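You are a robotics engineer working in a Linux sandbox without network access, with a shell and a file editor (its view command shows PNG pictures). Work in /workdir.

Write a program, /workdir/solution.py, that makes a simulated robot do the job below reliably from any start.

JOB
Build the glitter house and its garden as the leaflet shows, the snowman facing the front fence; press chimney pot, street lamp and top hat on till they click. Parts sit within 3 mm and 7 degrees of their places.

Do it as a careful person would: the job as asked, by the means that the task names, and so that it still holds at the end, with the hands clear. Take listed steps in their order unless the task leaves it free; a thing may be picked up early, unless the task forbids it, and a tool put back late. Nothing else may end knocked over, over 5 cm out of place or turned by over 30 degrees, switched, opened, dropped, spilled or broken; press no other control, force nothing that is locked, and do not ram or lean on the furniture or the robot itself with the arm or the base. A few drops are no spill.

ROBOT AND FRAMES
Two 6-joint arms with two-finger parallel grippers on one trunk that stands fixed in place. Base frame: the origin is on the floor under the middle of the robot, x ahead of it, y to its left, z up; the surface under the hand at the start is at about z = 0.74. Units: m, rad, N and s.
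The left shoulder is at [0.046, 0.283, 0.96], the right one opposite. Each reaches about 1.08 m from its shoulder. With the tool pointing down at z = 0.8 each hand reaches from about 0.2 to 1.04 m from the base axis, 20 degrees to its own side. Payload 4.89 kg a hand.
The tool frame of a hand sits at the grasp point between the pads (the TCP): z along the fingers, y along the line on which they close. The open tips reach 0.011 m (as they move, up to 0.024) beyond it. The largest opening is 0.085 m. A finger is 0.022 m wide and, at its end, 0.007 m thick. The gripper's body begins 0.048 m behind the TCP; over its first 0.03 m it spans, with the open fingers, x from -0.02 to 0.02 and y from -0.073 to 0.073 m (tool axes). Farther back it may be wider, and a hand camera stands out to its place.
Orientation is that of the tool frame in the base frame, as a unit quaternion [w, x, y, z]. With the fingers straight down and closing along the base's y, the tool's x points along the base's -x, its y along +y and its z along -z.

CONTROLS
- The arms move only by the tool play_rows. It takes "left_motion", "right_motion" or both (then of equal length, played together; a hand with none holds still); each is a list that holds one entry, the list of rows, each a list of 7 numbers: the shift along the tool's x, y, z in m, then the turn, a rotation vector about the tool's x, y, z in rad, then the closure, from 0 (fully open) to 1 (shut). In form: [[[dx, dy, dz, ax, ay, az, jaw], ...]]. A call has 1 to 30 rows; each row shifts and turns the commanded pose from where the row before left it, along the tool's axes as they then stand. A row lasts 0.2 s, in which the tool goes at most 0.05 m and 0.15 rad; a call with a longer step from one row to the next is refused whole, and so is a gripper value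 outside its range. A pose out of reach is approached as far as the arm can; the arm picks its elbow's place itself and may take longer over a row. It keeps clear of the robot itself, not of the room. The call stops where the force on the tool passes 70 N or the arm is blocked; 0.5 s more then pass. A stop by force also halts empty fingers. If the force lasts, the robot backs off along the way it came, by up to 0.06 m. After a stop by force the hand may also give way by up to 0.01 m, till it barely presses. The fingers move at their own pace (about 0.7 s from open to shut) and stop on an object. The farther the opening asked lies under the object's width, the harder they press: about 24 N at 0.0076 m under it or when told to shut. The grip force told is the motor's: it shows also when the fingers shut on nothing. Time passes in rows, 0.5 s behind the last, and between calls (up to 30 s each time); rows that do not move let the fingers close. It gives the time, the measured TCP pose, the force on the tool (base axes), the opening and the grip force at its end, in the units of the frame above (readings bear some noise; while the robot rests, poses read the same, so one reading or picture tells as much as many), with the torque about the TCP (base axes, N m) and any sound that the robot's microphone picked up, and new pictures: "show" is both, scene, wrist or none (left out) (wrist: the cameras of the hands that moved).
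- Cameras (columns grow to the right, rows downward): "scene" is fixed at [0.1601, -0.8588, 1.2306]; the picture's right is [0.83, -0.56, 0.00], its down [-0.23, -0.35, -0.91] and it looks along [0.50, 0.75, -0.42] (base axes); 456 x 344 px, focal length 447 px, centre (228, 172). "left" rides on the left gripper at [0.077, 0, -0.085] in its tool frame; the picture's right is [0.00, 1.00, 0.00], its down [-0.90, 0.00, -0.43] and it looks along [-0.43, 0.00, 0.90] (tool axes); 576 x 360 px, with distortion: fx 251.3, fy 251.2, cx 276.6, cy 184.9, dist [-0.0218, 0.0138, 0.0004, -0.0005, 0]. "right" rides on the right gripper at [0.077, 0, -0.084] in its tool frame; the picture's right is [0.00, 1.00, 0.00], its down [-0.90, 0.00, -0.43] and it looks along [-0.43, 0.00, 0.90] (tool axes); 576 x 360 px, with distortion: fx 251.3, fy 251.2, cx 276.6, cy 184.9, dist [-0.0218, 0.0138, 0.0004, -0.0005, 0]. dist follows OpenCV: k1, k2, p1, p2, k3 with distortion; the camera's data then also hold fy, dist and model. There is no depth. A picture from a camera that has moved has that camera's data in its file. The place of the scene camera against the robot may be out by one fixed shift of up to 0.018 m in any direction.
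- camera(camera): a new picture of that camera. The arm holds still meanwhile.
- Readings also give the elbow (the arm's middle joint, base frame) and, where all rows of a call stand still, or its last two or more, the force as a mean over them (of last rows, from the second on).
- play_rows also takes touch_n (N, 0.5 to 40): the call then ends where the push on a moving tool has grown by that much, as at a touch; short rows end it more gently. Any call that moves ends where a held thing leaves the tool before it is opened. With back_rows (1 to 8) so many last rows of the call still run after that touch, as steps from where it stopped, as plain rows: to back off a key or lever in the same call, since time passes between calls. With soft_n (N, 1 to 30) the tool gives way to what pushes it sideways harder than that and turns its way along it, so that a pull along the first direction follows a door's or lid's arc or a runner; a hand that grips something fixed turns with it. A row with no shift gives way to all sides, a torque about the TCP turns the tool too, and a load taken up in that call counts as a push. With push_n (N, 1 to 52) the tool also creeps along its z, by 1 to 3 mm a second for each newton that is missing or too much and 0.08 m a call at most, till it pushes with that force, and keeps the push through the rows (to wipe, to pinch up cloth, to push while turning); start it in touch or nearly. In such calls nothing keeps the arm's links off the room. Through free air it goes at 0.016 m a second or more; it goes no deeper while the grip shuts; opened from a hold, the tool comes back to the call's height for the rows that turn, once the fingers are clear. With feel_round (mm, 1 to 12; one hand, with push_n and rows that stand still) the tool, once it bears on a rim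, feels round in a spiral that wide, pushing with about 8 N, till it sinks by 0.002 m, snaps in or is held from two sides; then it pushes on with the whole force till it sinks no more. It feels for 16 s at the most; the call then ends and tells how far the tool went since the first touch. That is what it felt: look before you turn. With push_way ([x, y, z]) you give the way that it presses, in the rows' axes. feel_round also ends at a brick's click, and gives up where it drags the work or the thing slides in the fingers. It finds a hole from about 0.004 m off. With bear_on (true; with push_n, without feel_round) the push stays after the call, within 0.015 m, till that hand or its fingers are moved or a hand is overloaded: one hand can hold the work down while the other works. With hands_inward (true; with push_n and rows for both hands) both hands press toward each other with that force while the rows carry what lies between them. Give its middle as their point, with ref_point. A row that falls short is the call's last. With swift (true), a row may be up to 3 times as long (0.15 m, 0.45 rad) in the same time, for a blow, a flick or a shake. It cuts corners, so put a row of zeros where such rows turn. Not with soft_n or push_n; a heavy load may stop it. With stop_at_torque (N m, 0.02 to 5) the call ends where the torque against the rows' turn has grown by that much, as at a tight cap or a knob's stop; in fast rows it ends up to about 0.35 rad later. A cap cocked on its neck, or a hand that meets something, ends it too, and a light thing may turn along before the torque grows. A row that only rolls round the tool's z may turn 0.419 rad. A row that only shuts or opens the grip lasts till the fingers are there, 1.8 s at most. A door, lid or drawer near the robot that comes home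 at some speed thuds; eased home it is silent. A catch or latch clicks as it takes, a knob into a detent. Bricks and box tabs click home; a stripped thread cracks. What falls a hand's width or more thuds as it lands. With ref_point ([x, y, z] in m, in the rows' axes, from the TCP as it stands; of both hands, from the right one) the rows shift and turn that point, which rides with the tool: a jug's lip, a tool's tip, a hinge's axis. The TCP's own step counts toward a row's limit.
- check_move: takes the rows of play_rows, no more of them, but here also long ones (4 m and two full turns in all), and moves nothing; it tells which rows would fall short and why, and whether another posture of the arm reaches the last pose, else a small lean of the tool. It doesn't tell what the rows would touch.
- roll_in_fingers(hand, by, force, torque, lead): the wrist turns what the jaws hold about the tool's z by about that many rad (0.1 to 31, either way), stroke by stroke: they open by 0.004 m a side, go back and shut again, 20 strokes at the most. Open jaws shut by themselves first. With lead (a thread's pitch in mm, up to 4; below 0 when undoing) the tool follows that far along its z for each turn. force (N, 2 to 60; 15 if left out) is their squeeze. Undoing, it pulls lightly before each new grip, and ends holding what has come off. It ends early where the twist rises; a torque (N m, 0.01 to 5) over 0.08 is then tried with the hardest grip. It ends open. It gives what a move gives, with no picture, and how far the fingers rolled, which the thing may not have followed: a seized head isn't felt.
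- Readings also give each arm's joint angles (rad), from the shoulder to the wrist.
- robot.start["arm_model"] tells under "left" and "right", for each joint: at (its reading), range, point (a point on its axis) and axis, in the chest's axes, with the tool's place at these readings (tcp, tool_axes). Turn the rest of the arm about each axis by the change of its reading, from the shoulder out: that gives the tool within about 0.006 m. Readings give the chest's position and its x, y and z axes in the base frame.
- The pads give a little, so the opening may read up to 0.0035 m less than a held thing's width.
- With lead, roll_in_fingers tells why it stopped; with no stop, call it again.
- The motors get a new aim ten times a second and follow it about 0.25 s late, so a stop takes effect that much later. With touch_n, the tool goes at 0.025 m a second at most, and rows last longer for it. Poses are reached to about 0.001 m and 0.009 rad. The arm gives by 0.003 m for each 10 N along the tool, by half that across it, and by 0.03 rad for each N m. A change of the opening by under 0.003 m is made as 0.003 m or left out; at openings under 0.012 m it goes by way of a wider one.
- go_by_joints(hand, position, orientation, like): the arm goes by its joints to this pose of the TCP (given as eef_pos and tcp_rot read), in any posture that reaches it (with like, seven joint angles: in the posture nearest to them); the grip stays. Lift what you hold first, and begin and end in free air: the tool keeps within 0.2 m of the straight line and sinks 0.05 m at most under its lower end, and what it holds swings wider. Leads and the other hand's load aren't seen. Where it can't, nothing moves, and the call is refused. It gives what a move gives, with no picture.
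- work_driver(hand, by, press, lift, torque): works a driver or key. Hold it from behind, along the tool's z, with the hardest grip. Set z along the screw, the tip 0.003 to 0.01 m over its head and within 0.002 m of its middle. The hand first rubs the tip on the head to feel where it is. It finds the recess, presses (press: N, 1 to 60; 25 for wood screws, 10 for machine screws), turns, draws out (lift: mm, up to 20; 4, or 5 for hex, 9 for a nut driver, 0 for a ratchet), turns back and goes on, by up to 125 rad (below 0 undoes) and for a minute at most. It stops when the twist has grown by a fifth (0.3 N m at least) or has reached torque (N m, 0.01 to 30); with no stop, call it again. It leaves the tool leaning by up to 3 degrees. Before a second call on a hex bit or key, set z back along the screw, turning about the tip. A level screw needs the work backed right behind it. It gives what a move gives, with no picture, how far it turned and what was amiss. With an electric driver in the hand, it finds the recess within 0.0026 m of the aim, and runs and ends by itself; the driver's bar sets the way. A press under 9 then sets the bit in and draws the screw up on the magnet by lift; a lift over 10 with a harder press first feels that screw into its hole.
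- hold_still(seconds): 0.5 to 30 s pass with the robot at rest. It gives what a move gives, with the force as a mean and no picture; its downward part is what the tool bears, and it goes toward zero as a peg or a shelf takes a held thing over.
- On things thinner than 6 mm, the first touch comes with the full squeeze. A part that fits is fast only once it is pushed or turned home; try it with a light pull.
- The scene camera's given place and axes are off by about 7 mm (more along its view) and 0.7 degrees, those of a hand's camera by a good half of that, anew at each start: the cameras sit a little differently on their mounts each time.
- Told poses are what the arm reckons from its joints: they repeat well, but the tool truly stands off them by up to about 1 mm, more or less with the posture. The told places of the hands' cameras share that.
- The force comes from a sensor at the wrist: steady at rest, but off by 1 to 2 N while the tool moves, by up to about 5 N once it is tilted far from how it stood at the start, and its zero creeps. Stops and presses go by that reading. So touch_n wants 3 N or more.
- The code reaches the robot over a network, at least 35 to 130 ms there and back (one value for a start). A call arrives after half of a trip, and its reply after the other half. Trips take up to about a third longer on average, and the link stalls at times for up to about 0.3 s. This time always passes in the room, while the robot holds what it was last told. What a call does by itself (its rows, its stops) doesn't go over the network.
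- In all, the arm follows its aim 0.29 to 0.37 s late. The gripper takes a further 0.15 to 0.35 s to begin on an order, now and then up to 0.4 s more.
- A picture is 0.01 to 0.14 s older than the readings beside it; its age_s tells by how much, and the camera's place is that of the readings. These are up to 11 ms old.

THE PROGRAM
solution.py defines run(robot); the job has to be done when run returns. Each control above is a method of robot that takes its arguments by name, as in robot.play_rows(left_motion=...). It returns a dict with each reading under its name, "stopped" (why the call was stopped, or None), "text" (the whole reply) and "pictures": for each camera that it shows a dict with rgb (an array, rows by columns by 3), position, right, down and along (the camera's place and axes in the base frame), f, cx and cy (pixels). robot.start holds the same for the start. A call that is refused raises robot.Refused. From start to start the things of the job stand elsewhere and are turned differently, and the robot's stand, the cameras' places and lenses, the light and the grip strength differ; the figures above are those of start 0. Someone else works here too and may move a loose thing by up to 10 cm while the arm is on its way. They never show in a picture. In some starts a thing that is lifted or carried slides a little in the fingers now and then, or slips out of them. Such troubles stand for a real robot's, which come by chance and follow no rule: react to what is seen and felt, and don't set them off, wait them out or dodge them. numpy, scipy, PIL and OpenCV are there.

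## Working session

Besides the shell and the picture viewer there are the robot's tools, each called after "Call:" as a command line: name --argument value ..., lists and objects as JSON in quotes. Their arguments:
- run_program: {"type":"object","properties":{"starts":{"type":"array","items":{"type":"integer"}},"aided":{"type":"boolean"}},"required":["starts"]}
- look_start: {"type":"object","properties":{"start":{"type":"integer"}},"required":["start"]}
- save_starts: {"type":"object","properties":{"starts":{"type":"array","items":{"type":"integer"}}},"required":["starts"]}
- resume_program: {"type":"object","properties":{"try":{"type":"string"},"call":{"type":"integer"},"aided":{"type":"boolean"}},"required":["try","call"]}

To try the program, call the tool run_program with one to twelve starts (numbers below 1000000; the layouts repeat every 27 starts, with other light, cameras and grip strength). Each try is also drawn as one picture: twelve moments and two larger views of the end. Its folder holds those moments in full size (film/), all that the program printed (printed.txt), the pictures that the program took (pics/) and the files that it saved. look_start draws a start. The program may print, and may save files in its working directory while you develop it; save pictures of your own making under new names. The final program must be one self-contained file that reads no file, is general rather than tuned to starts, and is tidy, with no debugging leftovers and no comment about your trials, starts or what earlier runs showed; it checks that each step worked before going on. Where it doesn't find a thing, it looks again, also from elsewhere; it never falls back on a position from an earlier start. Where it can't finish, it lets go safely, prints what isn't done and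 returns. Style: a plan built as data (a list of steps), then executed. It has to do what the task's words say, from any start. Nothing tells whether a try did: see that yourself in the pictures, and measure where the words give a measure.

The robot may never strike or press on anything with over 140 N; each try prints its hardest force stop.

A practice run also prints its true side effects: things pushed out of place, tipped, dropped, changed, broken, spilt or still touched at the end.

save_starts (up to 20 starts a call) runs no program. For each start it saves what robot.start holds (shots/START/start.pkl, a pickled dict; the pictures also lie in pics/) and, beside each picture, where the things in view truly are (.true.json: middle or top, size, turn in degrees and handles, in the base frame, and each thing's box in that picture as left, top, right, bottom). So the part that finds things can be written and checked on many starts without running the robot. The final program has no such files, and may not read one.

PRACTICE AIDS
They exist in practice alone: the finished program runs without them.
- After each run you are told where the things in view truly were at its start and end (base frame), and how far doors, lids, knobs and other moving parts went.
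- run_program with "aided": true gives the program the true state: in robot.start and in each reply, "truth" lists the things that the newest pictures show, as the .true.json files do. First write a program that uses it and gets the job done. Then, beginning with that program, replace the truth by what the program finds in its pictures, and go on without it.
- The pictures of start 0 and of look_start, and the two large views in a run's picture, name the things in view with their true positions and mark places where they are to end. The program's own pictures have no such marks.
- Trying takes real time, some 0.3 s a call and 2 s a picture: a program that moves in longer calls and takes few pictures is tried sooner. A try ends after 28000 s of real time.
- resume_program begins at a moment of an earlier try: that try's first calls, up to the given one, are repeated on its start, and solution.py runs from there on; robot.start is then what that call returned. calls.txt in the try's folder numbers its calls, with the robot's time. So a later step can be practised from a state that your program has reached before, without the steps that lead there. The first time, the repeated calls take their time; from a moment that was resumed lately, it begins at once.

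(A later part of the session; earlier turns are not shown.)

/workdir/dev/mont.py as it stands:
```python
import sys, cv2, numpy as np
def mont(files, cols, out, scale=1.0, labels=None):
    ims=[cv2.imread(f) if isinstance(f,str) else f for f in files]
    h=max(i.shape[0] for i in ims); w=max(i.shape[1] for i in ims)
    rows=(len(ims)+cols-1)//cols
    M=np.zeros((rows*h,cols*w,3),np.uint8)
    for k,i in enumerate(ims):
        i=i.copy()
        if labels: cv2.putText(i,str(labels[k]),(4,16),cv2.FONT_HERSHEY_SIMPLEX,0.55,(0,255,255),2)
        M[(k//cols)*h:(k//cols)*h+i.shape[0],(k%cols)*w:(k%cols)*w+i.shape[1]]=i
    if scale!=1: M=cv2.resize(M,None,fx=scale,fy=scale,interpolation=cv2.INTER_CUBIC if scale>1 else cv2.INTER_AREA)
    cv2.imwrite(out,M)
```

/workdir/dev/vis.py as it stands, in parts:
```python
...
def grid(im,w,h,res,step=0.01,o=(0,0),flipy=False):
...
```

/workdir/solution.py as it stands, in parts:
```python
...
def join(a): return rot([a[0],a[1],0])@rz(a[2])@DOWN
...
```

View /workdir/v/a.png

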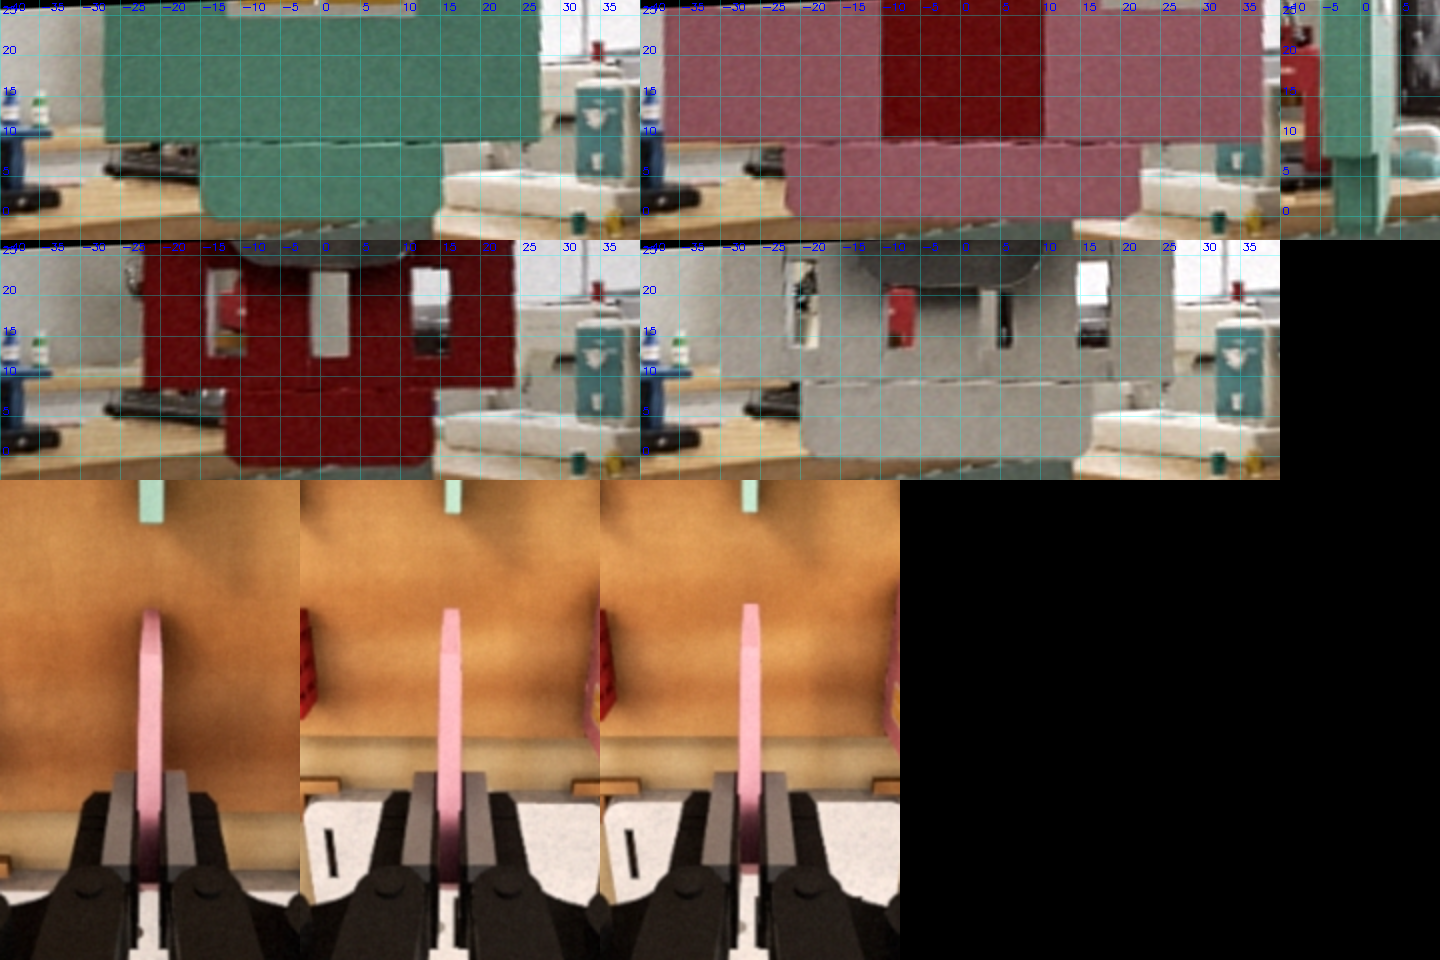

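```bash
cd /workdir; mkdir -p src
cat > src/00_head.py <<'E'
"""Builds the glitter house and its garden, step by step as the leaflet shows.

Lengths are in metres, apart from the tables that describe the kit and the hand, which are in
millimetres. A pose is a 4 x 4 matrix. The kit frame lies in the middle of the base plate's top,
with x toward the back of the garden and z up.
"""
import math
from collections import namedtuple

import cv2
import numpy as np
from scipy.ndimage import map_coordinates
from scipy.optimize import least_squares
from scipy.spatial import ConvexHull
from scipy.spatial.transform import Rotation

MM = 0.001
DEG = math.pi / 180
UP = np.array([0.0, 0.0, 1.0])
DOWN = np.diag([-1.0, 1.0, -1.0])


class Trouble(Exception):
    """Something did not work as planned; the step may be tried again."""


# ---------------------------------------------------------------------------- geometry

def unit(v):
    v = np.asarray(v, float)
    return v / np.maximum(np.linalg.norm(v, axis=-1, keepdims=True), 1e-12)


def turn(vector):
    return cv2.Rodrigues(np.asarray(vector, float))[0]


def turn_vector(matrix):
    return Rotation.from_matrix(matrix).as_rotvec()


def yawed(angle):
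    return turn([0, 0, angle])


def pitched(angle):
    return turn([0, angle, 0])


def pose(place=(0, 0, 0), axes=np.eye(3)):
    result = np.eye(4)
    result[:3, :3], result[:3, 3] = axes, place
    return result


def inverse(p):
    return pose(-p[:3, :3].T @ p[:3, 3], p[:3, :3].T)


def carry(p, points):
    return np.asarray(points, float) @ p[:3, :3].T + p[:3, 3]


def shifted(p, by):
    return pose(p[:3, 3] + by, p[:3, :3])


def raised(p, by):
    return shifted(p, UP * by)


def nudged(p, change):
    """The pose shifted and turned by six numbers in its own axes."""
    return p @ pose(change[:3], turn(change[3:6]))


def heading(p):
    return math.atan2(p[1, 0], p[0, 0])


def wrapped(angle):
    return (angle + math.pi) % (2 * math.pi) - math.pi


def angle_between(a, b):
    return math.acos(np.clip(unit(a) @ unit(b), -1, 1))


def swing(a, b):
    """The rotation vector of the shortest turn that brings direction a to b."""
    return unit(np.cross(a, b)) * angle_between(a, b)

E
cat > src/20_view.py <<'E'

# ---------------------------------------------------------------------------- pictures

class Camera:
    """What has been learnt about one camera: its mounting error and its colour cast."""

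    def __init__(self):
        self.error = np.zeros(6)
        self.white = None


class View:
    """One picture with its geometry and, for a hand camera, that hand's pose and opening."""

    def __init__(self, picture, camera, tool=None, gap=None):
        self.camera, self.tool, self.gap = camera, tool, gap
        self.rgb = np.asarray(picture["rgb"], np.float32) / 255
        u, _, vt = np.linalg.svd(np.array([picture[k] for k in ("right", "down", "along")]).T)
        self.told = pose(picture["position"], u @ vt)
        self.focal = np.array([picture["f"], picture.get("fy", picture["f"])])
        self.centre = np.array([picture["cx"], picture["cy"]])
        self.dist = np.array(picture.get("dist", [0] * 5), float)
        self.size = np.array(self.rgb.shape[1::-1])
        self.cache = {}

    @property
    def eye(self):
        return nudged(self.told, self.camera.error)

    def project(self, points, eye=None):
        local = carry(inverse(self.eye if eye is None else eye), points)
        depth = np.maximum(local[..., 2], 1e-3)
        x, y = np.clip(local[..., 0] / depth, -3, 3), np.clip(local[..., 1] / depth, -3, 3)
        k1, k2, p1, p2, k3 = self.dist
        r = x * x + y * y
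        gain = 1 + r * (k1 + r * (k2 + r * k3))
        bent = np.stack([x * gain + 2 * p1 * x * y + p2 * (r + 2 * x * x),
                         y * gain + 2 * p2 * x * y + p1 * (r + 2 * y * y)], -1)
        return bent * self.focal + self.centre

    def rays(self, pixels):
        flat = ((np.asarray(pixels, float) - self.centre) / self.focal).reshape(-1, 1, 2)
        flat = cv2.undistortPoints(flat, np.eye(3), self.dist).reshape(-1, 2)
        return np.c_[flat, np.ones(len(flat))] @ self.eye[:3, :3].T

    def shows(self, pixels, margin=2):
        return np.all((pixels > margin) & (pixels < self.size - 1 - margin), -1)

    def sample(self, image, pixels, smooth=False):
        """The image's values at an array of pixels, given as rows by columns by 2."""
        return cv2.remap(image, np.asarray(pixels, np.float32), None,
                         cv2.INTER_CUBIC if smooth else cv2.INTER_LINEAR,
                         borderMode=cv2.BORDER_REPLICATE)


def flat_grid(frame, xs, ys, z=0.0):
    x, y = np.meshgrid(xs, ys, indexing="ij")
    return carry(frame, np.stack([x, y, np.full_like(x, z)], -1))


def peak_offsets(response, steps):
    """Where along the steps each row peaks, how high, and whether the peak lies inside."""
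    best = response.argmax(1)
    inner = np.clip(best, 1, len(steps) - 2)
    a, b, c = (response[np.arange(len(best)), inner + k] for k in (-1, 0, 1))
    fine = np.clip(0.5 * (a - c) / np.minimum(a - 2 * b + c, -1e-9), -1, 1)
    return steps[inner] + fine * (steps[1] - steps[0]), b, best == inner


def image_normals(view, points, tangents, outward):
    """Pixels of points on an outline, and the outline's outward normals in the picture."""
    pixels = view.project(points)
    along = unit(view.project(points + tangents * 1e-4) - pixels)
    normals = np.c_[along[:, 1], -along[:, 0]]
    side = np.sum((view.project(points + outward * 1e-4) - pixels) * normals, 1)
    return pixels, normals * np.sign(side)[:, None]

E
cat > src/30_plate.py <<'E'

# ---------------------------------------------------------------------------- the base plate

def opening_outlines():
    """Points along the rims of the plate's slots and holes, with their outward normals."""
    points, normals = [], []
    for x, y, *size in OPENINGS:
        if len(size) == 1:
            angles = np.linspace(0, 2 * math.pi, 12 + int(size[0] / 2), endpoint=False)
            ways = np.c_[np.cos(angles), np.sin(angles)]
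            points += list([x, y] + ways * size[0] / 2)
            normals += list(ways)
            continue
        for axis in (0, 1):
            way, across = np.eye(2)[axis], np.eye(2)[1 - axis]
            spots = np.linspace(-0.42, 0.42, 8) if size[1 - axis] > 10 else (-0.1, 0.1)
            for sign in (-1, 1):
                points += [[x, y] + way * sign * size[axis] / 2 + across * t * size[1 - axis]
                           for t in spots]
                normals += [way * sign] * len(spots)
    pad = np.zeros((len(points), 1))
    return np.hstack([points, pad]) * MM, np.hstack([normals, pad])


RIM_POINTS, RIM_NORMALS = opening_outlines()


def plate_pattern(cell):
    """The plate as seen from above: 1 for its top, 0 for its openings."""
    x, y = np.meshgrid(*(np.arange(-half + 6, half - 5, cell / MM) for half in PLATE_HALF),
                       indexing="ij")
    pattern = np.ones(x.shape, np.float32)
    for cx, cy, *size in OPENINGS:
        if len(size) == 1:
            pattern[np.hypot(x - cx, y - cy) < size[0] / 2] = 0
        else:
            pattern[(abs(x - cx) < size[0] / 2) & (abs(y - cy) < size[1] / 2)] = 0
    return cv2.GaussianBlur(pattern, (0, 0), 3 * MM / cell)


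def match_plate(view, around, reach, yaws):
    """The best match of the plate's pattern near a pose: its score and the kit frame."""
    cell = 2 * MM
    pattern = plate_pattern(cell)
    steps = np.arange(-reach, reach, cell)
    best = (-1.0, around)
    for yaw in yaws:
        frame = around @ pose(axes=yawed(yaw))
        pixels = view.project(flat_grid(frame, steps, steps))
        flat = view.sample(view.rgb.min(2), pixels) * view.shows(pixels)
        flat = cv2.GaussianBlur(flat, (0, 0), 2.5 * MM / cell)
        score = cv2.matchTemplate(flat, pattern, cv2.TM_CCOEFF_NORMED)
        spot = np.unravel_index(score.argmax(), score.shape)
        middle = steps[0] + (np.array(spot) + (np.array(pattern.shape) - 1) / 2) * cell
        if score[spot] > best[0]:
            best = (float(score[spot]), frame @ pose([*middle, 0]))
    return best


def rim_edges(view, kit, reach, hidden=None):
    """Finds the rims in a picture: their kit points, their pixels and the normals there."""
    axes = kit[:3, :3].T
    points = carry(kit, RIM_POINTS)
    pixels, normals = image_normals(view, points, np.cross(UP, RIM_NORMALS) @ axes,
                                    RIM_NORMALS @ axes)
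    steps = np.arange(-reach, reach + 0.01, 0.25)
    light = cv2.GaussianBlur(view.rgb.min(2) ** 2.2, (0, 0), 0.6)
    lines = pixels[:, None] + normals[:, None] * steps[:, None]
    values = map_coordinates(light, [lines[..., 1], lines[..., 0]], order=3, mode="nearest")
    offset, strength, inner = peak_offsets(np.gradient(values, axis=1), steps)
    good = inner & (strength > 0.03 * values.max(1)) & (strength > 0.004) & view.shows(pixels, 6)
    if hidden is not None:
        good &= ~hidden(points)
    return RIM_POINTS[good], (pixels + normals * offset[:, None])[good], normals[good]


def rim_misses(view, kit, edges, eye):
    points, pixels, normals = edges
    return np.sum((view.project(carry(kit, points), eye) - pixels) * normals, 1)


def level_nudged(kit, change):
    return nudged(kit, [change[0], change[1], change[2], 0, 0, change[3]])


def calibrate(views, kit):
    """Solves for the kit frame and the mounting error of the camera that took the views.

    Returns the kit frame and the share of the rims that the solution explains.
    """
    camera = views[0].camera
    spread = np.r_[np.array([4, 4, 12]) * MM, np.full(3, 0.8 * DEG), np.full(3, 50 * MM), 0.3,
                   np.full(3 * len(views), 0.3 * MM)]
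    state = np.r_[camera.error, np.zeros(len(spread) - 6)] / spread

    def misses(scaled, edges):
        x = scaled * spread
        found = [rim_misses(view, level_nudged(kit, x[6:10]), seen,
                            shifted(nudged(view.told, x[:6]), slack))
                 for view, seen, slack in zip(views, edges, x[10:].reshape(-1, 3))]
        return np.concatenate(found)

    for reach in (14, 12, 9, 6, 4, 2.5, 2):
        edges = [rim_edges(view, level_nudged(kit, (state * spread)[6:10]), reach)
                 for view in views]
        loose = np.r_[np.ones(10), np.full(len(state) - 10, 1 if reach < 5 else 5)]
        state = least_squares(
            lambda s: np.r_[softened(misses(s, edges), reach / 6), s * loose * reach / 6],
            state, max_nfev=12).x
        camera.error = (state * spread)[:6]
    kit = level_nudged(kit, (state * spread)[6:10])
    seen = sum(view.shows(view.project(carry(kit, RIM_POINTS)), 6).sum() for view in views)
    return kit, np.sum(abs(misses(state, edges)) < 0.6) / max(seen, 1)


def softened(misses, scale):
    """Residuals whose squares grow only slowly beyond the scale."""
    return np.sign(misses) * scale * np.sqrt(np.log1p((misses / scale) ** 2))

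E
cat > src/10_kit.py <<'E'

# ---------------------------------------------------------------------------- the kit (mm)

PLATE_HALF = (85, 130)
PLATE_OVER_TABLE = 22 * MM
TABLE_HEIGHT = 0.74

# The plate's slots (x, y, length along x, length along y) and holes (x, y, diameter).
OPENINGS = (
    (-28, -127, 36.5, 5.5), (-64, -83, 5.5, 36.5), (-64, -24, 5.5, 36.5), (-64, 30, 5.5, 26.5),
    (-64, 84, 5.5, 36.5), (40, -4.5, 30.5, 5.5), (40, 64.5, 30.5, 5.5), (10, 30, 5.5, 44.5),
    (70, 30, 5.5, 44.5), (64, -110, 10.5), (64, -50, 10.5), (-4, 96, 10.5), (-4, -76, 26.9),
    (40, 30, 38.8))

E
cat > dev/lib.py <<'E'
import glob, sys, os, pickle, json, time
sys.path.insert(0,'/workdir/dev')
from mont import mont
for _f in sorted(glob.glob('/workdir/src/[0-9]*.py')): exec(compile(open(_f).read(),_f,'exec'))
np.set_printoptions(suppress=True, linewidth=200, precision=3)
def load_pic(f):
    j=json.load(open(f[:-4]+'.json')); j['rgb']=cv2.imread(f)[...,::-1]; return j
def truth(s):
    T={}
    for c in ('scene','right','left'):
        for t in json.load(open(f'/workdir/shots/{s}/pics/000_{c}.true.json'))['things']: T[(t['name'],tuple(t['centre']))]=t
    return list(T.values())
def true_kit(s):
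    g=[t for t in truth(s) if t['name']=='garden gate'][0]['centre']; return pose([g[0]+0.065,g[1]-0.202,0.762])
E
cat > dev/t_plate.py <<'E'
from lib import *
t=time.time()
for s in range(27):
    st=pickle.load(open(f'shots/{s}/start.pkl','rb')); k=true_kit(s); out=[]
    for c in ('right','left','scene'):
        v=View(st['pictures'][c],Camera())
        sc,f=match_plate(v,pose([0.6,0,0.762]),0.5,np.arange(-180,180,6)*DEG)
        out.append(f"{c[0]} {sc:.2f} {np.round((f-k)[:2,3]*1000).astype(int)} {heading(f)/DEG:.0f}")
    print(s,' | '.join(out))
print(time.time()-t)
views=[View(load_pic(f'runs/006_start0/cal{k}.png'),c) for c in [Camera()] for k in range(5)]
for sel in ([0,1,2,3,4],[0,1,2,3],[1,3,4],[1,2,3]):
    views[0].camera.error=np.zeros(6); t=time.time()
    sc,f=match_plate(views[0],pose([0.66,-0.08,0.762]),0.2,np.arange(-6,7,2)*DEG)
    kit,share=calibrate([views[i] for i in sel],f); e=views[0].camera.error
    print(round(sc,2),kit[:3,3]*1000,heading(kit)/DEG,share,e[:3]*1000,e[3:]/DEG,time.time()-t)
E
python3 dev/t_plate.py
```

```text
0 r 1.00 [-48 446] -180 | l 1.00 [ 142 -282] -180 | s 1.00 [-571  259] -156
1 r 1.00 [-282  186] -180 | l 1.00 [ 414 -314] -180 | s 0.83 [  6 -24] 0
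2 r 1.00 [-354  238] -180 | l 1.00 [ 354 -402] -180 | s 1.00 [-376 -547] -168
3 r 1.00 [172 412] -180 | l 1.00 [-204 -296] -180 | s 0.86 [-2  6] 0
4 r 1.00 [ 78 408] -180 | l 1.00 [ 296 -246] -180 | s 0.69 [ -6 -24] 0
5 r 1.00 [-216  304] -180 | l 1.00 [ 250 -424] -180 | s 1.00 [-603   11] -144
6 r 1.00 [ 24 410] -180 | l 1.00 [ 198 -334] -180 | s 1.00 [282 509] -156
7 r 1.00 [-162  412] -180 | l 1.00 [-216 -240] -180 | s 0.87 [4 4] 0
8 r 1.00 [-232  364] -174 | l 1.00 [ 206 -332] -180 | s 0.88 [ 4 -6] 0
9 r 1.00 [ 50 356] -180 | l 1.00 [ 150 -384] -180 | s 1.00 [-607  101] -54
10 r 1.00 [-326  218] -180 | l 1.00 [ 330 -358] -180 | s 1.00 [ 440 -434] -180
11 r 1.00 [-256  254] -180 | l 1.00 [ 380 -364] -180 | s 0.68 [-12 -14] 0
12 r 1.00 [-248  414] -180 | l 1.00 [ 170 -332] -180 | s 0.89 [10 22] 0
13 r 1.00 [128 272] -180 | l 1.00 [ 150 -366] -180 | s 0.73 [-12 -26] 0
14 r 1.00 [-304  250] -180 | l 1.00 [ 108 -382] -180 | s 1.00 [-476 -380] -180
15 r 1.00 [-306  -54] -180 | l 1.00 [ 378 -274] -180 | s 1.00 [-326 -482] -180
16 r 1.00 [-104  408] -180 | l 1.00 [ -28 -332] -180 | s 1.00 [-511  347] -174
17 r 1.00 [-166  402] -180 | l 1.00 [-201 -324] -174 | s 0.84 [16 42] 0
18 r 1.00 [-58 406] -180 | l 1.00 [ 338 -312] -180 | s 1.00 [-540  318] -168
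19 r 1.00 [-242  238] -180 | l 1.00 [ 208 -468] -180 | s 1.00 [-434 -476] -180
20 r 1.00 [-40 308] -180 | l 1.00 [ 328 -416] -180 | s 0.62 [-24 -20] 0
21 r 1.00 [-314  154] -180 | l 1.00 [ 430 -308] -180 | s 1.00 [ 480 -316] -174
22 r 1.00 [202 408] -180 | l 1.00 [ -90 -230] -180 | s 1.00 [452 340] -180
23 r 1.00 [-54 426] -180 | l 1.00 [-340 -266] -180 | s 1.00 [-514  412] -174
24 r 1.00 [-364  128] -180 | l 1.00 [ 316 -332] -180 | s 1.00 [-566 -121] -132
25 r 1.00 [-310   52] -180 | l 1.00 [ 124 -408] -180 | s 1.00 [-295 -541] -162
26 r 1.00 [238 396] -180 | l 1.00 [ 300 -292] -180 | s 1.00 [310 502] -162
115.73673272132874
0.9 [661.504 -89.25  762.888] -0.17630481272897242 0.027190332326283987 [1.18  3.553 0.987] [-0.301  0.045 -0.105] 0.8562822341918945
0.9 [661.578 -89.275 762.789] -0.10977547756195324 0.02459791863765374 [1.239 3.581 1.11 ] [-0.299  0.038 -0.171] 0.6537661552429199
0.9 [661.429 -89.283 762.911] -0.2935793364031379 0.02681992337164751 [1.454 3.623 0.872] [-0.291 -0.034 -0.025] 0.49726414680480957
0.9 [661.517 -89.293 762.955] -0.1768748604008998 0.024675324675324677 [1.356 3.796 0.912] [-0.266  0.002 -0.123] 0.49196600914001465
```

```bash
cd /workdir; python3 - <<'E'
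import re
s=open('src/30_plate.py').read()
s=s.replace("""        flat = cv2.GaussianBlur(flat, (0, 0), 2.5 * MM / cell)
""","""        flat = cv2.GaussianBlur(flat, (0, 0), 2.5 * MM / cell)
        flat[::2, ::2] += 0.03  # keeps blank areas from matching
""")
open('src/30_plate.py','w').write(s)
E
cat > dev/t2.py <<'E'
from lib import *
views=[View(load_pic(f'runs/006_start0/cal{k}.png'),c) for c in [Camera()] for k in range(5)]
sc,f=match_plate(views[0],pose([0.66,-0.08,0.762]),0.2,np.arange(-6,7,2)*DEG)
kit,share=calibrate(views,f)
for v in views:
    e=rim_edges(v,kit,3); m=rim_misses(v,kit,e,v.eye); print(len(m),np.percentile(m,[5,25,50,75,95]))
v=views[0]; im=cv2.resize((v.rgb[...,::-1]*255).astype(np.uint8),None,fx=2,fy=2,interpolation=cv2.INTER_CUBIC)
for p in v.project(carry(kit,RIM_POINTS)): cv2.circle(im,tuple(np.round((p+.5)*2-.5).astype(int)),1,(0,0,255),-1)
cv2.imwrite('v/a.png',im[:500,100:1000])
E
python3 dev/t2.py
```

```text
287 [-0.305 -0.176 -0.018  0.131  0.331]
229 [-0.209 -0.093 -0.006  0.09   0.219]
252 [-0.16  -0.062  0.004  0.094  0.214]
287 [-0.241 -0.118 -0.015  0.104  0.276]
267 [-0.248 -0.109 -0.003  0.143  0.269]
```

View /workdir/v/a.png

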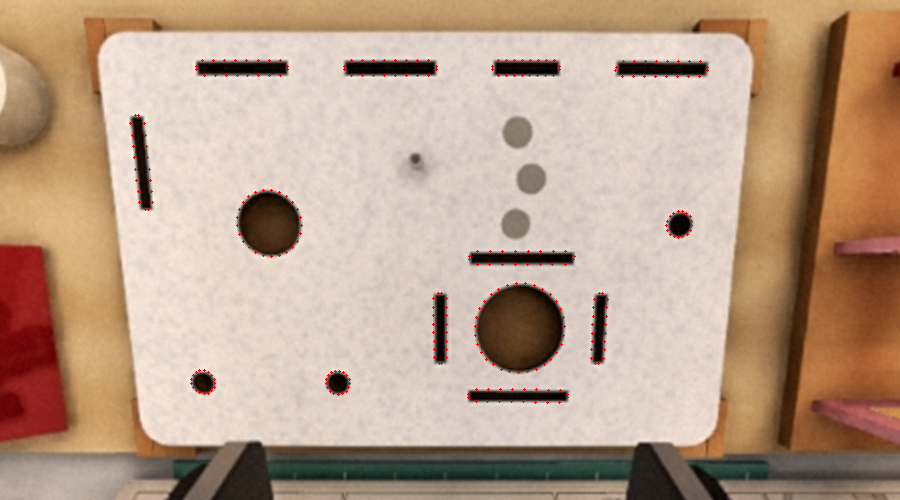

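```bash
cd /workdir; python3 - <<'E'
s=open('src/30_plate.py').read()
s=s.replace("""    kit = level_nudged(kit, (state * spread)[6:10])
    seen = sum(view.shows(view.project(carry(kit, RIM_POINTS)), 6).sum() for view in views)
    return kit, np""","""    solved = level_nudged(kit, (state * spread)[6:10])
    seen = sum(view.shows(view.project(carry(solved, RIM_POINTS)), 6).sum() for view in views)
    return solved, np""")
open('src/30_plate.py','w').write(s)
E
cat > src/50_hand.py <<'E'

# ---------------------------------------------------------------------------- the arms

FULL_GAP = 85.3 * MM
LENS = np.array([0.077, 0, -0.085])
LENS_ALONG = unit([-0.43, 0, 0.903])
LENS_DOWN = unit([-0.903, 0, -0.43])


def tool_axes(yaw, tilt=0.0):
    """The tool turned about the vertical, its fingers tilted away from its camera's side."""
    return yawed(yaw) @ pitched(-tilt) @ DOWN


def viewing(target, yaw, tilt, distance, height=-0.25):
    """The tool pose from which the camera sees the target at this height in its picture."""
    axes = tool_axes(yaw, tilt)
    return pose(target - axes @ (LENS + unit(LENS_ALONG + height * LENS_DOWN) * distance), axes)


class Arm:
    """The kinematics of one arm."""

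    def __init__(self, start, side):
        model = start["arm_model"][side]
        chest = pose(start["chest position"], np.array(start["chest axes"]).T)
        self.used = [i for i, axis in enumerate(model["axis"]) if any(axis)]
        self.home = np.array(model["at"])[self.used]
        self.limits = np.array(model["range"])[self.used]
        self.points = carry(chest, np.array(model["point"])[self.used])
        self.axes = unit(np.array(model["axis"])[self.used] @ chest[:3, :3].T)
        self.tool = chest @ pose(model["tcp"], np.array(model["tool_axes"]).T)

    def forward(self, joints):
        """The tool's pose, and each joint's place and axis."""
        moved, points, axes = np.eye(4), [], []
        for point, axis, angle in zip(self.points, self.axes, joints - self.home):
            points.append(carry(moved, point))
            axes.append(moved[:3, :3] @ axis)
            spin = turn(axis * angle)
            moved = moved @ pose(point - spin @ point, spin)
        return moved @ self.tool, np.array(points), np.array(axes)

    def bearing(self, place):
        """The direction of the arm's plane when the tool is at this place."""
        reach = place[:2] - self.points[0, :2]
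        offset = (self.tool[:3, 3] - self.points[0]) @ self.axes[1]
        sideways = np.clip(offset / np.linalg.norm(reach), -1, 1)
        return math.atan2(reach[1], reach[0]) - math.asin(sideways)

    def angles(self, tool):
        """The tool's lean (two numbers) and its roll, counted as the wrist can reach it."""
        lean = swing(-UP, tool[:3, 2])
        roll = heading(turn(-lean) @ tool[:3, :3] @ DOWN)
        bearing = self.bearing(tool[:3, 3] - tool[:3, 2] * 0.24)
        return np.array([lean[0], lean[1], bearing + wrapped(roll - bearing)])

    def between(self, a, b, step, turn_step=0.12):
        """Poses after a up to b, along a straight line and without wrapping the wrist."""
        first, change = self.angles(a), self.angles(b) - self.angles(a)
        way = b[:3, 3] - a[:3, 3]
        count = max(1, math.ceil(np.linalg.norm(way) / step),
                    math.ceil((np.linalg.norm(change[:2]) + abs(change[2])) / turn_step))
        poses = []
        for share in np.arange(1, count + 1) / count:
            lean_x, lean_y, roll = first + change * share
            poses.append(pose(a[:3, 3] + way * share, turn([lean_x, lean_y, 0]) @ tool_axes(roll)))
        return poses

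    def solve(self, tool):
        """The joints' places and axes for a tool pose, or None where it is out of easy reach."""
        joints = self.home.copy()
        stages = self.between(self.tool, tool, 0.2, 0.6)
        for goal in stages + [tool] * 4:
            now, points, axes = self.forward(joints)
            miss = np.r_[goal[:3, 3] - now[:3, 3], turn_vector(goal[:3, :3] @ now[:3, :3].T)]
            rates = np.c_[np.cross(axes, now[:3, 3] - points), axes].T
            change = np.linalg.solve(rates.T @ rates + 1e-4 * np.eye(6), rates.T @ miss)
            joints += change / max(1.0, abs(change).max())
        inside = np.all((joints > self.limits[:, 0] + 0.12) & (joints < self.limits[:, 1] - 0.12))
        if abs(miss).max() > 2 * MM or not inside or abs(math.sin(joints[4])) < 0.35:
            return None
        return points, axes


class Hand:
    """Moves one hand and keeps its latest readings."""

    def __init__(self, robot, side):
        self.robot, self.side = robot, side
        self.arm, self.camera = Arm(robot.start, side), Camera()
        self.jaw = 0.0
        self.read(robot.start)
        self.aim = self.now

    def read(self, reply):
        w, x, y, z = reply[self.side + "_tcp_rot"]
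        self.now = pose(reply[self.side + "_eef_pos"], Rotation.from_quat([x, y, z, w]).as_matrix())
        self.gap = reply[self.side + "_finger_gap"]
        self.force = np.array(reply[self.side + "_ft_force"])
        self.reply = reply

    def view(self, reply=None):
        reply = reply or self.robot.camera(camera=self.side)
        return View(reply["pictures"][self.side], self.camera, self.now, self.gap)

    def play(self, poses, look=False, **options):
        """Takes the commanded pose through the poses, a row each. Returns why it stopped."""
        for first in range(0, len(poses), 30):
            rows, before = [], self.aim
            for p in poses[first:first + 30]:
                step = inverse(self.aim) @ p
                rows.append([float(v) for v in (*step[:3, 3], *turn_vector(step[:3, :3]), self.jaw)])
                self.aim = p
            show = "wrist" if look and first + 30 >= len(poses) else "none"
            self.read(self.robot.play_rows(**{self.side + "_motion": [rows]}, show=show, **options))
            self.track_aim(before, free=not options)
            if self.reply["stopped"]:
                return self.reply["stopped"]
        return None

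    def track_aim(self, before, free):
        """Keeps the idea of the commanded pose in step with where the tool turns out to be."""
        way = self.aim[:3, 3] - before[:3, 3]
        miss = self.now[:3, 3] - self.aim[:3, 3]
        twist = turn_vector(self.now[:3, :3] @ self.aim[:3, :3].T)
        if self.reply["stopped"]:
            self.aim = shifted(self.aim, unit(way) * (miss @ unit(way)))
            miss = self.now[:3, 3] - self.aim[:3, 3]
        if np.linalg.norm(miss) > 2.5 * MM or np.linalg.norm(twist) > 1.5 * DEG:
            self.aim = self.now
        elif free and np.linalg.norm(way) > 1.5 * MM:
            self.aim = pose(self.aim[:3, 3] + 0.25 * miss, turn(0.15 * twist) @ self.aim[:3, :3])

    def path(self, goals, step):
        poses = [self.aim]
        for goal in goals:
            poses += self.arm.between(poses[-1], goal, step)
        return poses[1:]

    def move(self, *goals, step=0.04, look=False, **options):
        """Goes through the goals in straight lines. Returns why it stopped early, if it did."""
        poses = self.path(goals, step)
        return self.play(poses if options else poses + poses[-1:], look, **options)

    def look_from(self, *goals, step=0.04):
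        stopped = self.move(*goals, step=step, look=True)
        if stopped:
            raise Trouble(f"the {self.side} hand was stopped: {stopped}")
        return self.view(self.reply)

    def open_to(self, gap):
        self.jaw = float(np.clip(1 - gap / FULL_GAP, 0, 1))
        self.play([self.aim])

E
cat > dev/build.sh <<'E'
#!/bin/bash
cd /workdir; cat src/[0-9]*.py "$@" > solution.py; python3 -m py_compile solution.py
E
chmod +x dev/build.sh
cat > dev/logtail.py <<'E'

import pickle, json, builtins
np.set_printoptions(suppress=True, linewidth=200, precision=2)
_out=open('log.txt','w')
def say(*a): builtins.print(*a,file=_out,flush=True)
def keep(v,name):
    pickle.dump(dict(rgb=(v.rgb*255).round().astype(np.uint8),position=v.told[:3,3],right=v.told[:3,0],down=v.told[:3,1],along=v.told[:3,2],f=v.focal[0],fy=v.focal[1],cx=v.centre[0],cy=v.centre[1],dist=v.dist,error=v.camera.error,tool=v.tool,gap=v.gap,other=getattr(v,'other',None)),open(name+'.pkl','wb'))
def quick_cal(h,kit,sign):
    vs=[h.look_from(viewing(kit[:3,3],y*sign*DEG,t*DEG,0.23)) for y,t in ((-65,-10),(0,-15),(0,22),(85,5))]
    sc,f=match_plate(vs[1],kit,0.2,np.arange(-6,7,2)*DEG); kit,share=calibrate(vs,f)
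    say(h.side,'cal',sc,share,kit[:3,3]*1000,heading(kit)/DEG,h.camera.error[:3]*1000,h.camera.error[3:]/DEG)
    for i,v in enumerate(vs): keep(v,f'cal_{h.side}{i}')
    return kit
E
cat >> dev/lib.py <<'E'
def kept(f):
    d=pickle.load(open(f,'rb')); c=Camera(); c.error=d['error']; v=View(d,c,d['tool'],d['gap']); v.other=d.get('other'); return v
def bgr(v): return np.ascontiguousarray((v.rgb[...,::-1]*255).round().astype(np.uint8))
def rect(v,o,ex,ey,w,h,res):
    a,b=np.meshgrid((np.arange(int(w/res))+.5)*res-w/2,(np.arange(int(h/res))+.5)*res-h/2)
    return v.sample(bgr(v),v.project(np.array(o)+a[...,None]*np.array(ex)+b[...,None]*np.array(ey)),True)
from vis import grid
def lastrun(): return sorted(glob.glob('/workdir/runs/*/'))[-1]
E
cat > dev/t3.py <<'E'
from lib import *
st=pickle.load(open(f'shots/10/start.pkl','rb')); k=true_kit(10)
v=View(st['pictures']['right'],Camera()); sc,f=match_plate(v,k,0.2,[0]); print(sc,f[:3,3]-k[:3,3])
res=0.0007; im=rect(v,k[:3,3]+[0,-0.2,-0.006],[0,1,0],[1,0,0],0.7,0.36,res)
cv2.imwrite('v/a.png',grid(im,0.7,0.36,res,0.05,(k[1,3]-0.2,k[0,3])))
A=Arm(st,'left'); t=time.time(); print(A.solve(pose([0.6,0.1,0.9],tool_axes(1,0.7)))[0],time.time()-t)
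E
python3 dev/t3.py
```

```text
0.825887143611908 [-0.001 -0.006  0.   ]
[[ 0.06   0.42   0.96 ]
 [-0.014  0.304  0.96 ]
 [ 0.239  0.297  1.325]
 [ 0.5    0.13   1.085]
 [ 0.432  0.023  1.085]
 [ 0.551  0.023  1.009]] 0.004285573959350586
```

View /workdir/v/a.png

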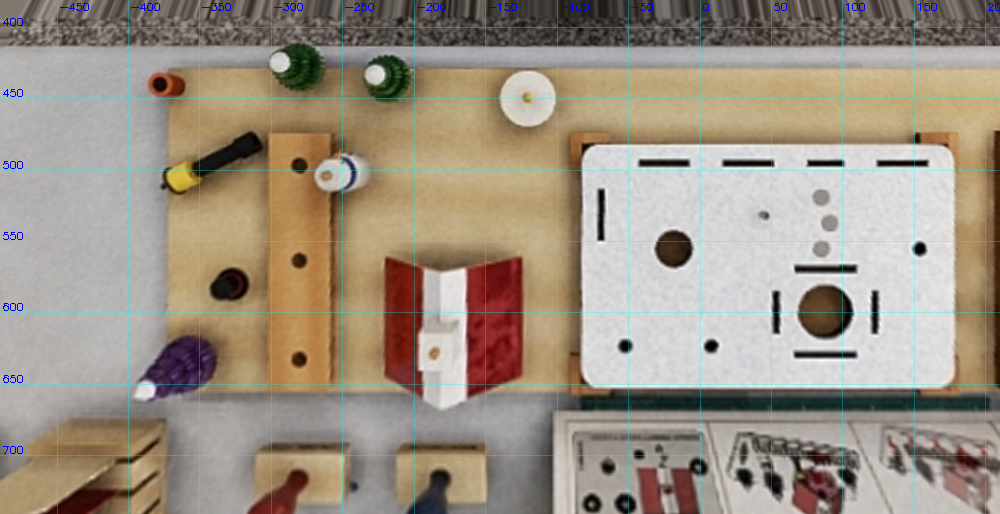

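```bash
cd /workdir; cat > dev/x1.py <<'E'
def run(robot):
    R,L=Hand(robot,'right'),Hand(robot,'left'); kit=pose([0.561,0.06,0.762])
    R.move(pose([0.45,-0.4,1.05],DOWN)); quick_cal(L,kit,-1); L.move(pose([0.5,0.4,1.05],DOWN)); quick_cal(R,kit,1); R.move(pose([0.5,-0.4,1.1],DOWN))
    d=unit([0.6,-0.8,0]); X=np.array([0.62,-0.08,1.03]); y=np.cross(d,UP); O=np.c_[UP,y,d]
    def obs(dist): return pose(X-O@LENS-d*dist,O)
    L.move(pose([0.5,0.2,1.05],tool_axes(127*DEG)))
    g=obs(0.27); s=inverse(L.aim)@g
    say(robot.check_move(left_motion=[[[*s[:3,3],*turn_vector(s[:3,:3]),0]]])['text'])
    L.move(g); say('obs',(L.now-g)[:3,3]*1000,L.reply['left_joint angles'])
    az=math.atan2(d[1],d[0])
    def snap(n): v=L.view(); v.other=(R.now,R.gap); keep(v,n)
    R.move(pose(X+[0,0,-0.06],tool_axes(az+90*DEG))); snap('hand_side')
    R.move(pose(X+[0,0,-0.06],tool_axes(az+180*DEG))); snap('hand_back'); R.open_to(0.015); snap('hand_back15'); R.open_to(0.05); snap('hand_back50')
    R.move(pose([0.55,-0.3,1.08],DOWN)); g=obs(0.125); L.move(g); say('obs',(L.now-g)[:3,3]*1000,L.reply['left_joint angles'])
    items=(('tea',0.452,-0.118,0.760,0.038,0,0.03),('small',0.438,-0.216,0.762,0.033,90,0.03),('tall',0.637,-0.356,0.762,0.037,0,0.03),('snow',0.503,-0.244,0.762,0.026,90,0.03),('pot',0.442,-0.374,0.753,0.015,0,0.025),('hat',0.582,-0.325,0.754,0.016,0,0.025),('lamp',0.496,-0.336,0.7505,0.012,114,0.02),('roof',0.608,-0.172,0.803,0.018,0,0.05))
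    for n,x,yy,z,w,yaw,dz in items:
        T=tool_axes(yaw*DEG); g=pose([x,yy,z+0.024],T)
        R.open_to(w+0.014); R.move(raised(R.aim,0.02),pose([x,yy,1.0],T),raised(g,0.07)); R.move(g,step=0.005,touch_n=5)
        R.open_to(0); say(n,R.gap,R.reply['right_gripper_force'],R.reply['stopped'],R.now[:3,3]); keep(R.view(),n+'_own0')
        R.move(raised(g,0.02),step=0.005); R.move(pose([x,yy,1.08],T))
        az2=az+90*DEG
        R.move(pose(X+[0,0,dz],tool_axes(az2))); snap(n+'_a'); keep(R.view(),n+'_own1')
        R.move(pose(X+[0,0,dz],tool_axes(az2+90*DEG))); snap(n+'_b')
        if n=='lamp': R.move(pose(X+[0,0,dz]+d*0.02,tool_axes(az2-75*DEG))); snap(n+'_c')
        else: R.move(pose(X+[0,0,dz-0.01]+d*0.02,tool_axes(az2+90*DEG,45*DEG))); snap(n+'_c')
        R.move(pose([0.6,-0.25,1.08],tool_axes(az2)),pose([x,yy,1.0],T),raised(g,0.02)); keep(R.view(),n+'_own2'); R.move(raised(g,-0.003),step=0.002,touch_n=3); say(' back',(R.now-g)[:3,3]*1000)
        R.open_to(w+0.014); R.move(raised(g,0.1))
E
dev/build.sh dev/logtail.py dev/x1.py
```

```text
(no output)
```

Call:
run_program --starts '[10]' --aided true

```text
start 10: the program ran to its end; ended at 378 s after 183 calls; force stops 0; side effects: none; picture: runs/008_start10/film.png
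truly, at the start (base frame, m): side wall middle [0.636, 0.355, 0.778], turned -90.0 degrees; side wall middle [0.566, 0.355, 0.778], turned -90.0 degrees; back gable middle [0.636, 0.262, 0.798], turned -90.0 degrees; door gable middle [0.566, 0.262, 0.798], turned -90.0 degrees; garden gate middle [0.496, 0.262, 0.772], turned -90.0 degrees; picket fence middle [0.496, 0.355, 0.769], turned -90.0 degrees; picket fence middle [0.496, 0.44, 0.769], turned -90.0 degrees; picket fence middle [0.566, 0.44, 0.769], turned -90.0 degrees; picket fence middle [0.636, 0.44, 0.769], turned -90.0 degrees; small glitter tree middle [0.438, -0.216, 0.777], turned -57.0 degrees; small glitter tree middle [0.43, -0.278, 0.777], turned -76.0 degrees; tall glitter tree middle [0.637, -0.356, 0.783], turned -96.0 degrees; battery tea light middle [0.452, -0.118, 0.769], turned 177.0 degrees; glitter roof middle [0.608, -0.172, 0.788], turned -90.0 degrees; snowman middle [0.503, -0.244, 0.778], turned -107.0 degrees; chimney pot middle [0.442, -0.374, 0.757], turned -90.0 degrees
truly, at the end (base frame, m): side wall middle [0.636, 0.355, 0.778], turned -90.0 degrees; side wall middle [0.566, 0.355, 0.778], turned -90.0 degrees; back gable middle [0.636, 0.262, 0.798], turned -90.0 degrees; door gable middle [0.566, 0.262, 0.798], turned -90.0 degrees; garden gate middle [0.496, 0.262, 0.772], turned -90.0 degrees; picket fence middle [0.496, 0.355, 0.769], turned -90.0 degrees; picket fence middle [0.566, 0.44, 0.769], turned -90.0 degrees; small glitter tree middle [0.438, -0.217, 0.777], turned -42.0 degrees; small glitter tree middle [0.43, -0.278, 0.777], turned -76.0 degrees; tall glitter tree middle [0.637, -0.356, 0.783], turned -96.0 degrees; battery tea light middle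 [0.452, -0.117, 0.769], turned 177.0 degrees; glitter roof middle [0.608, -0.171, 0.788], turned -90.0 degrees; snowman middle [0.502, -0.245, 0.778], turned -106.0 degrees; chimney pot middle [0.442, -0.374, 0.757], turned -63.0 degrees; street lamp middle [0.499, -0.343, 0.758], turned -161.0 degrees; top hat middle [0.585, -0.325, 0.757], turned 45.0 degrees
```

```bash
cd /workdir; cat $(ls -d runs/*/ | tail -1)log.txt; cd dev; python3 -c "
from lib import *
d=lastrun()
ims=[];lab=[]
for n in ('tea','small','tall','snow','pot','hat','lamp','roof'):
    for k in 'abc': ims.append(bgr(kept(d+n+'_'+k+'.pkl'))[:200,130:430]); lab.append(n+k)
mont(ims,6,'../v/a.png',1,lab)
"
```

```text
left cal 0.906635582447052 1.0 [559.82  59.61 762.23] 0.04719691740601483 [-1.33  2.22  3.41] [ 0.08 -0.01  0.2 ]
right cal 0.8119988441467285 0.99812382739212 [561.13  59.73 762.18] -0.3969619888196755 [ 1.8   4.82 -4.53] [ 0.09 -0.12  0.36]
left hand would fall short: row 1 (row 1: joint 6 at its end (1 is at the shoulder); short by 0.005 m and 0.052 rad; another posture of the arm reaches the last pose)
obs [-0.6  5.1  3.4] [0.063, 0.775, 0.0, 2.353, 4.602, 0.709, 3.06]
obs [-43.2  61.7   1.5] [0.213, 0.806, 0.0, 2.154, 4.452, 0.853, 3.061]
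tea 0.0368 44.0 None [ 0.45 -0.12  0.78]
 back [-0.1  0.7  0.7]
small 0.0328 43.7 None [ 0.44 -0.22  0.79]
 back [-0.1  0.3 -0.3]
tall 0.0368 43.0 None [ 0.64 -0.36  0.79]
 back [0.3 0.2 0.3]
snow 0.0256 44.0 None [ 0.5  -0.24  0.79]
 back [-0.8  0.3 -0.2]
pot 0.0148 44.5 None [ 0.44 -0.37  0.78]
 back [-0.4  0.  -0.5]
hat 0.0156 43.3 None [ 0.58 -0.33  0.78]
 back [-0.4  0.1  0.3]
lamp 0.0116 43.9 None [ 0.5  -0.34  0.77]
 back [-0.2  0.4 -0.5]
roof 0.02 43.8 None [ 0.61 -0.17  0.83]
 back [ 0.1  0.5 23.2]
```

View /workdir/v/a.png

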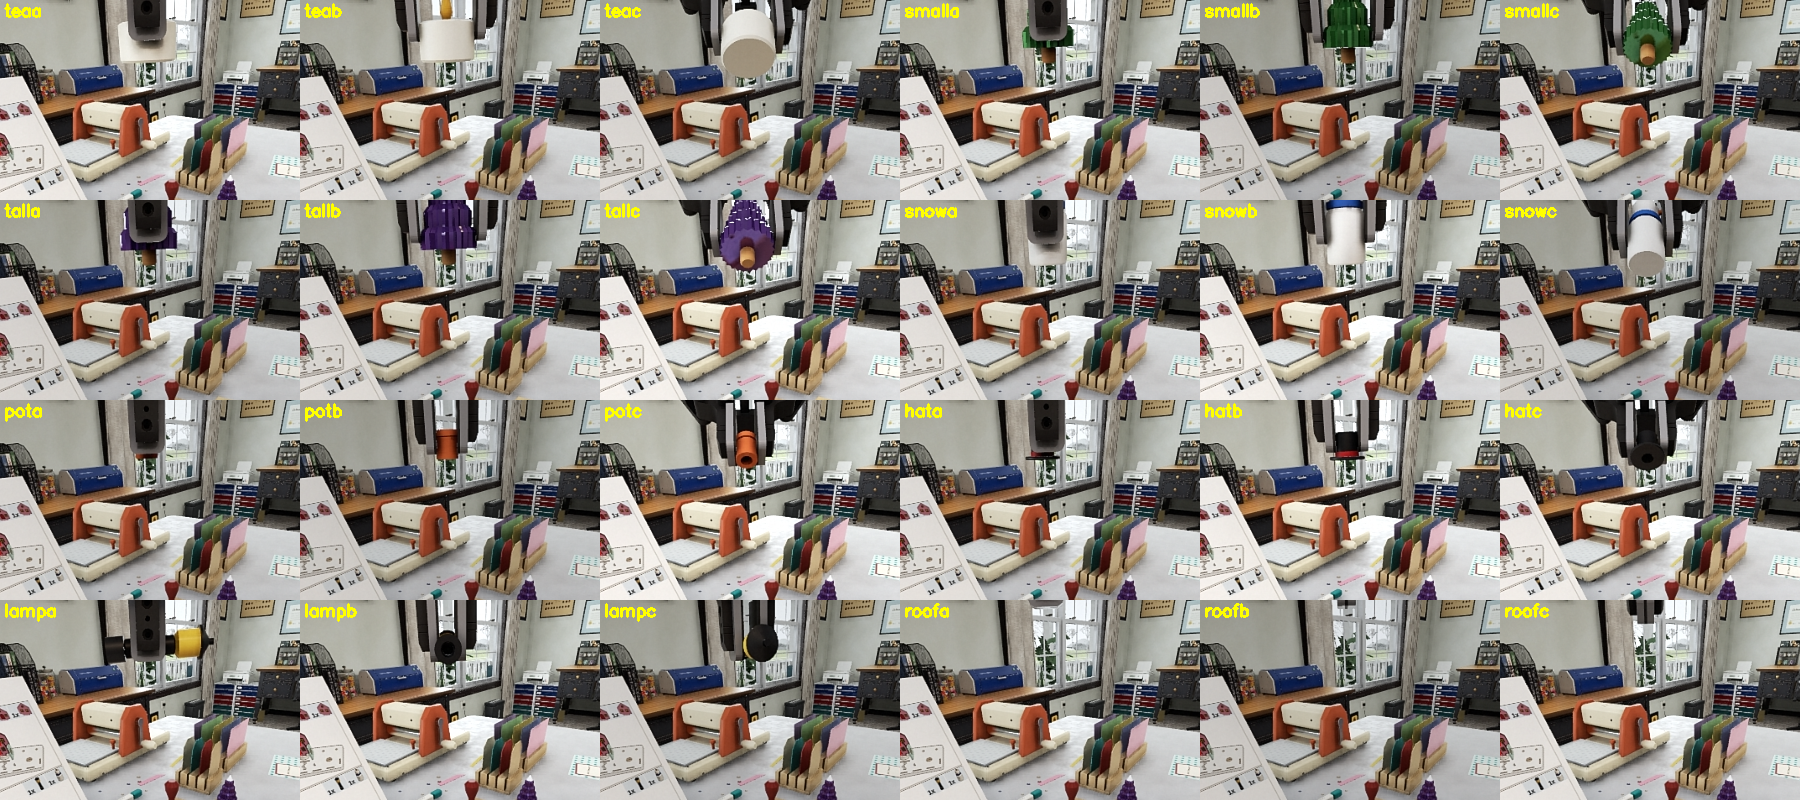

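```bash
cd /workdir/dev; cat > m3.py <<'E'
from lib import *
d=lastrun()
ims=[]
for n,z0,w,cz in (('tea_b',.760,.05,.018),('small_b',.762,.045,.018),('tall_b',.762,.045,.018),('snow_b',.762,.04,.018),('pot_b',.753,.04,.018),('hat_b',.754,.04,.018),('lamp_a',.7505,.09,.018),('pot_c',.753,.03,.018),('hat_c',.754,.03,.018),('lamp_b',.7505,.03,.018)):
    v=kept(d+n+'.pkl'); T,gap=v.other; o=carry(T,[0,0,z0+0.024-0.749-cz]); dd=unit((o-v.eye[:3,3])*[1,1,0]); ex=np.cross(dd,UP)
    if n=='lamp_a': ex=T[:3,0]*np.sign(T[:3,0]@ex)
    res=0.000125
    ims.append(grid((255*(rect(v,o,ex,-UP,w,0.046,res)/255.)**0.7).astype(np.uint8),w,0.046,res,0.005,(0,cz),True))
    print(n,np.linalg.norm(o-v.eye[:3,3]))
a=np.hstack(ims[:5]); b=np.hstack(ims[5:]); W=max(a.shape[1],b.shape[1]); pad=lambda x:np.pad(x,((0,0),(0,W-x.shape[1]),(0,0)))
cv2.imwrite('../v/a.png',np.vstack([pad(a),pad(b)]))
ims=[]
for n in ('hand_side','hand_back','hand_back15'):
    v=kept(d+n+'.pkl'); T,gap=v.other; o=carry(T,[0.02*(n=='hand_side'),0,-0.05]); ex=T[:3,0] if n=='hand_side' else T[:3,1]
    ims.append(grid((255*(rect(v,o,ex,-UP,0.2,0.18,0.0004)/255.)**0.6).astype(np.uint8),0.2,0.18,0.0004,0.02,(0.02*(n=='hand_side'),-0.05)))
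b=np.hstack([bgr(kept(d+f'roof_own{k}.pkl'))[:300,40:540] for k in range(3)])
cv2.imwrite('../v/b.png',np.vstack([np.hstack(ims),b]))
E
python3 m3.py
```

```text
tea_b 0.19477202621722792
small_b 0.1946445327733136
tall_b 0.19505644621754384
snow_b 0.19498912082591177
pot_b 0.1950164102066808
hat_b 0.1943360601784805
lamp_a 0.19455944297475858
pot_c 0.20814989027280834
hat_c 0.20664628313320527
lamp_b 0.19462941292610172
```

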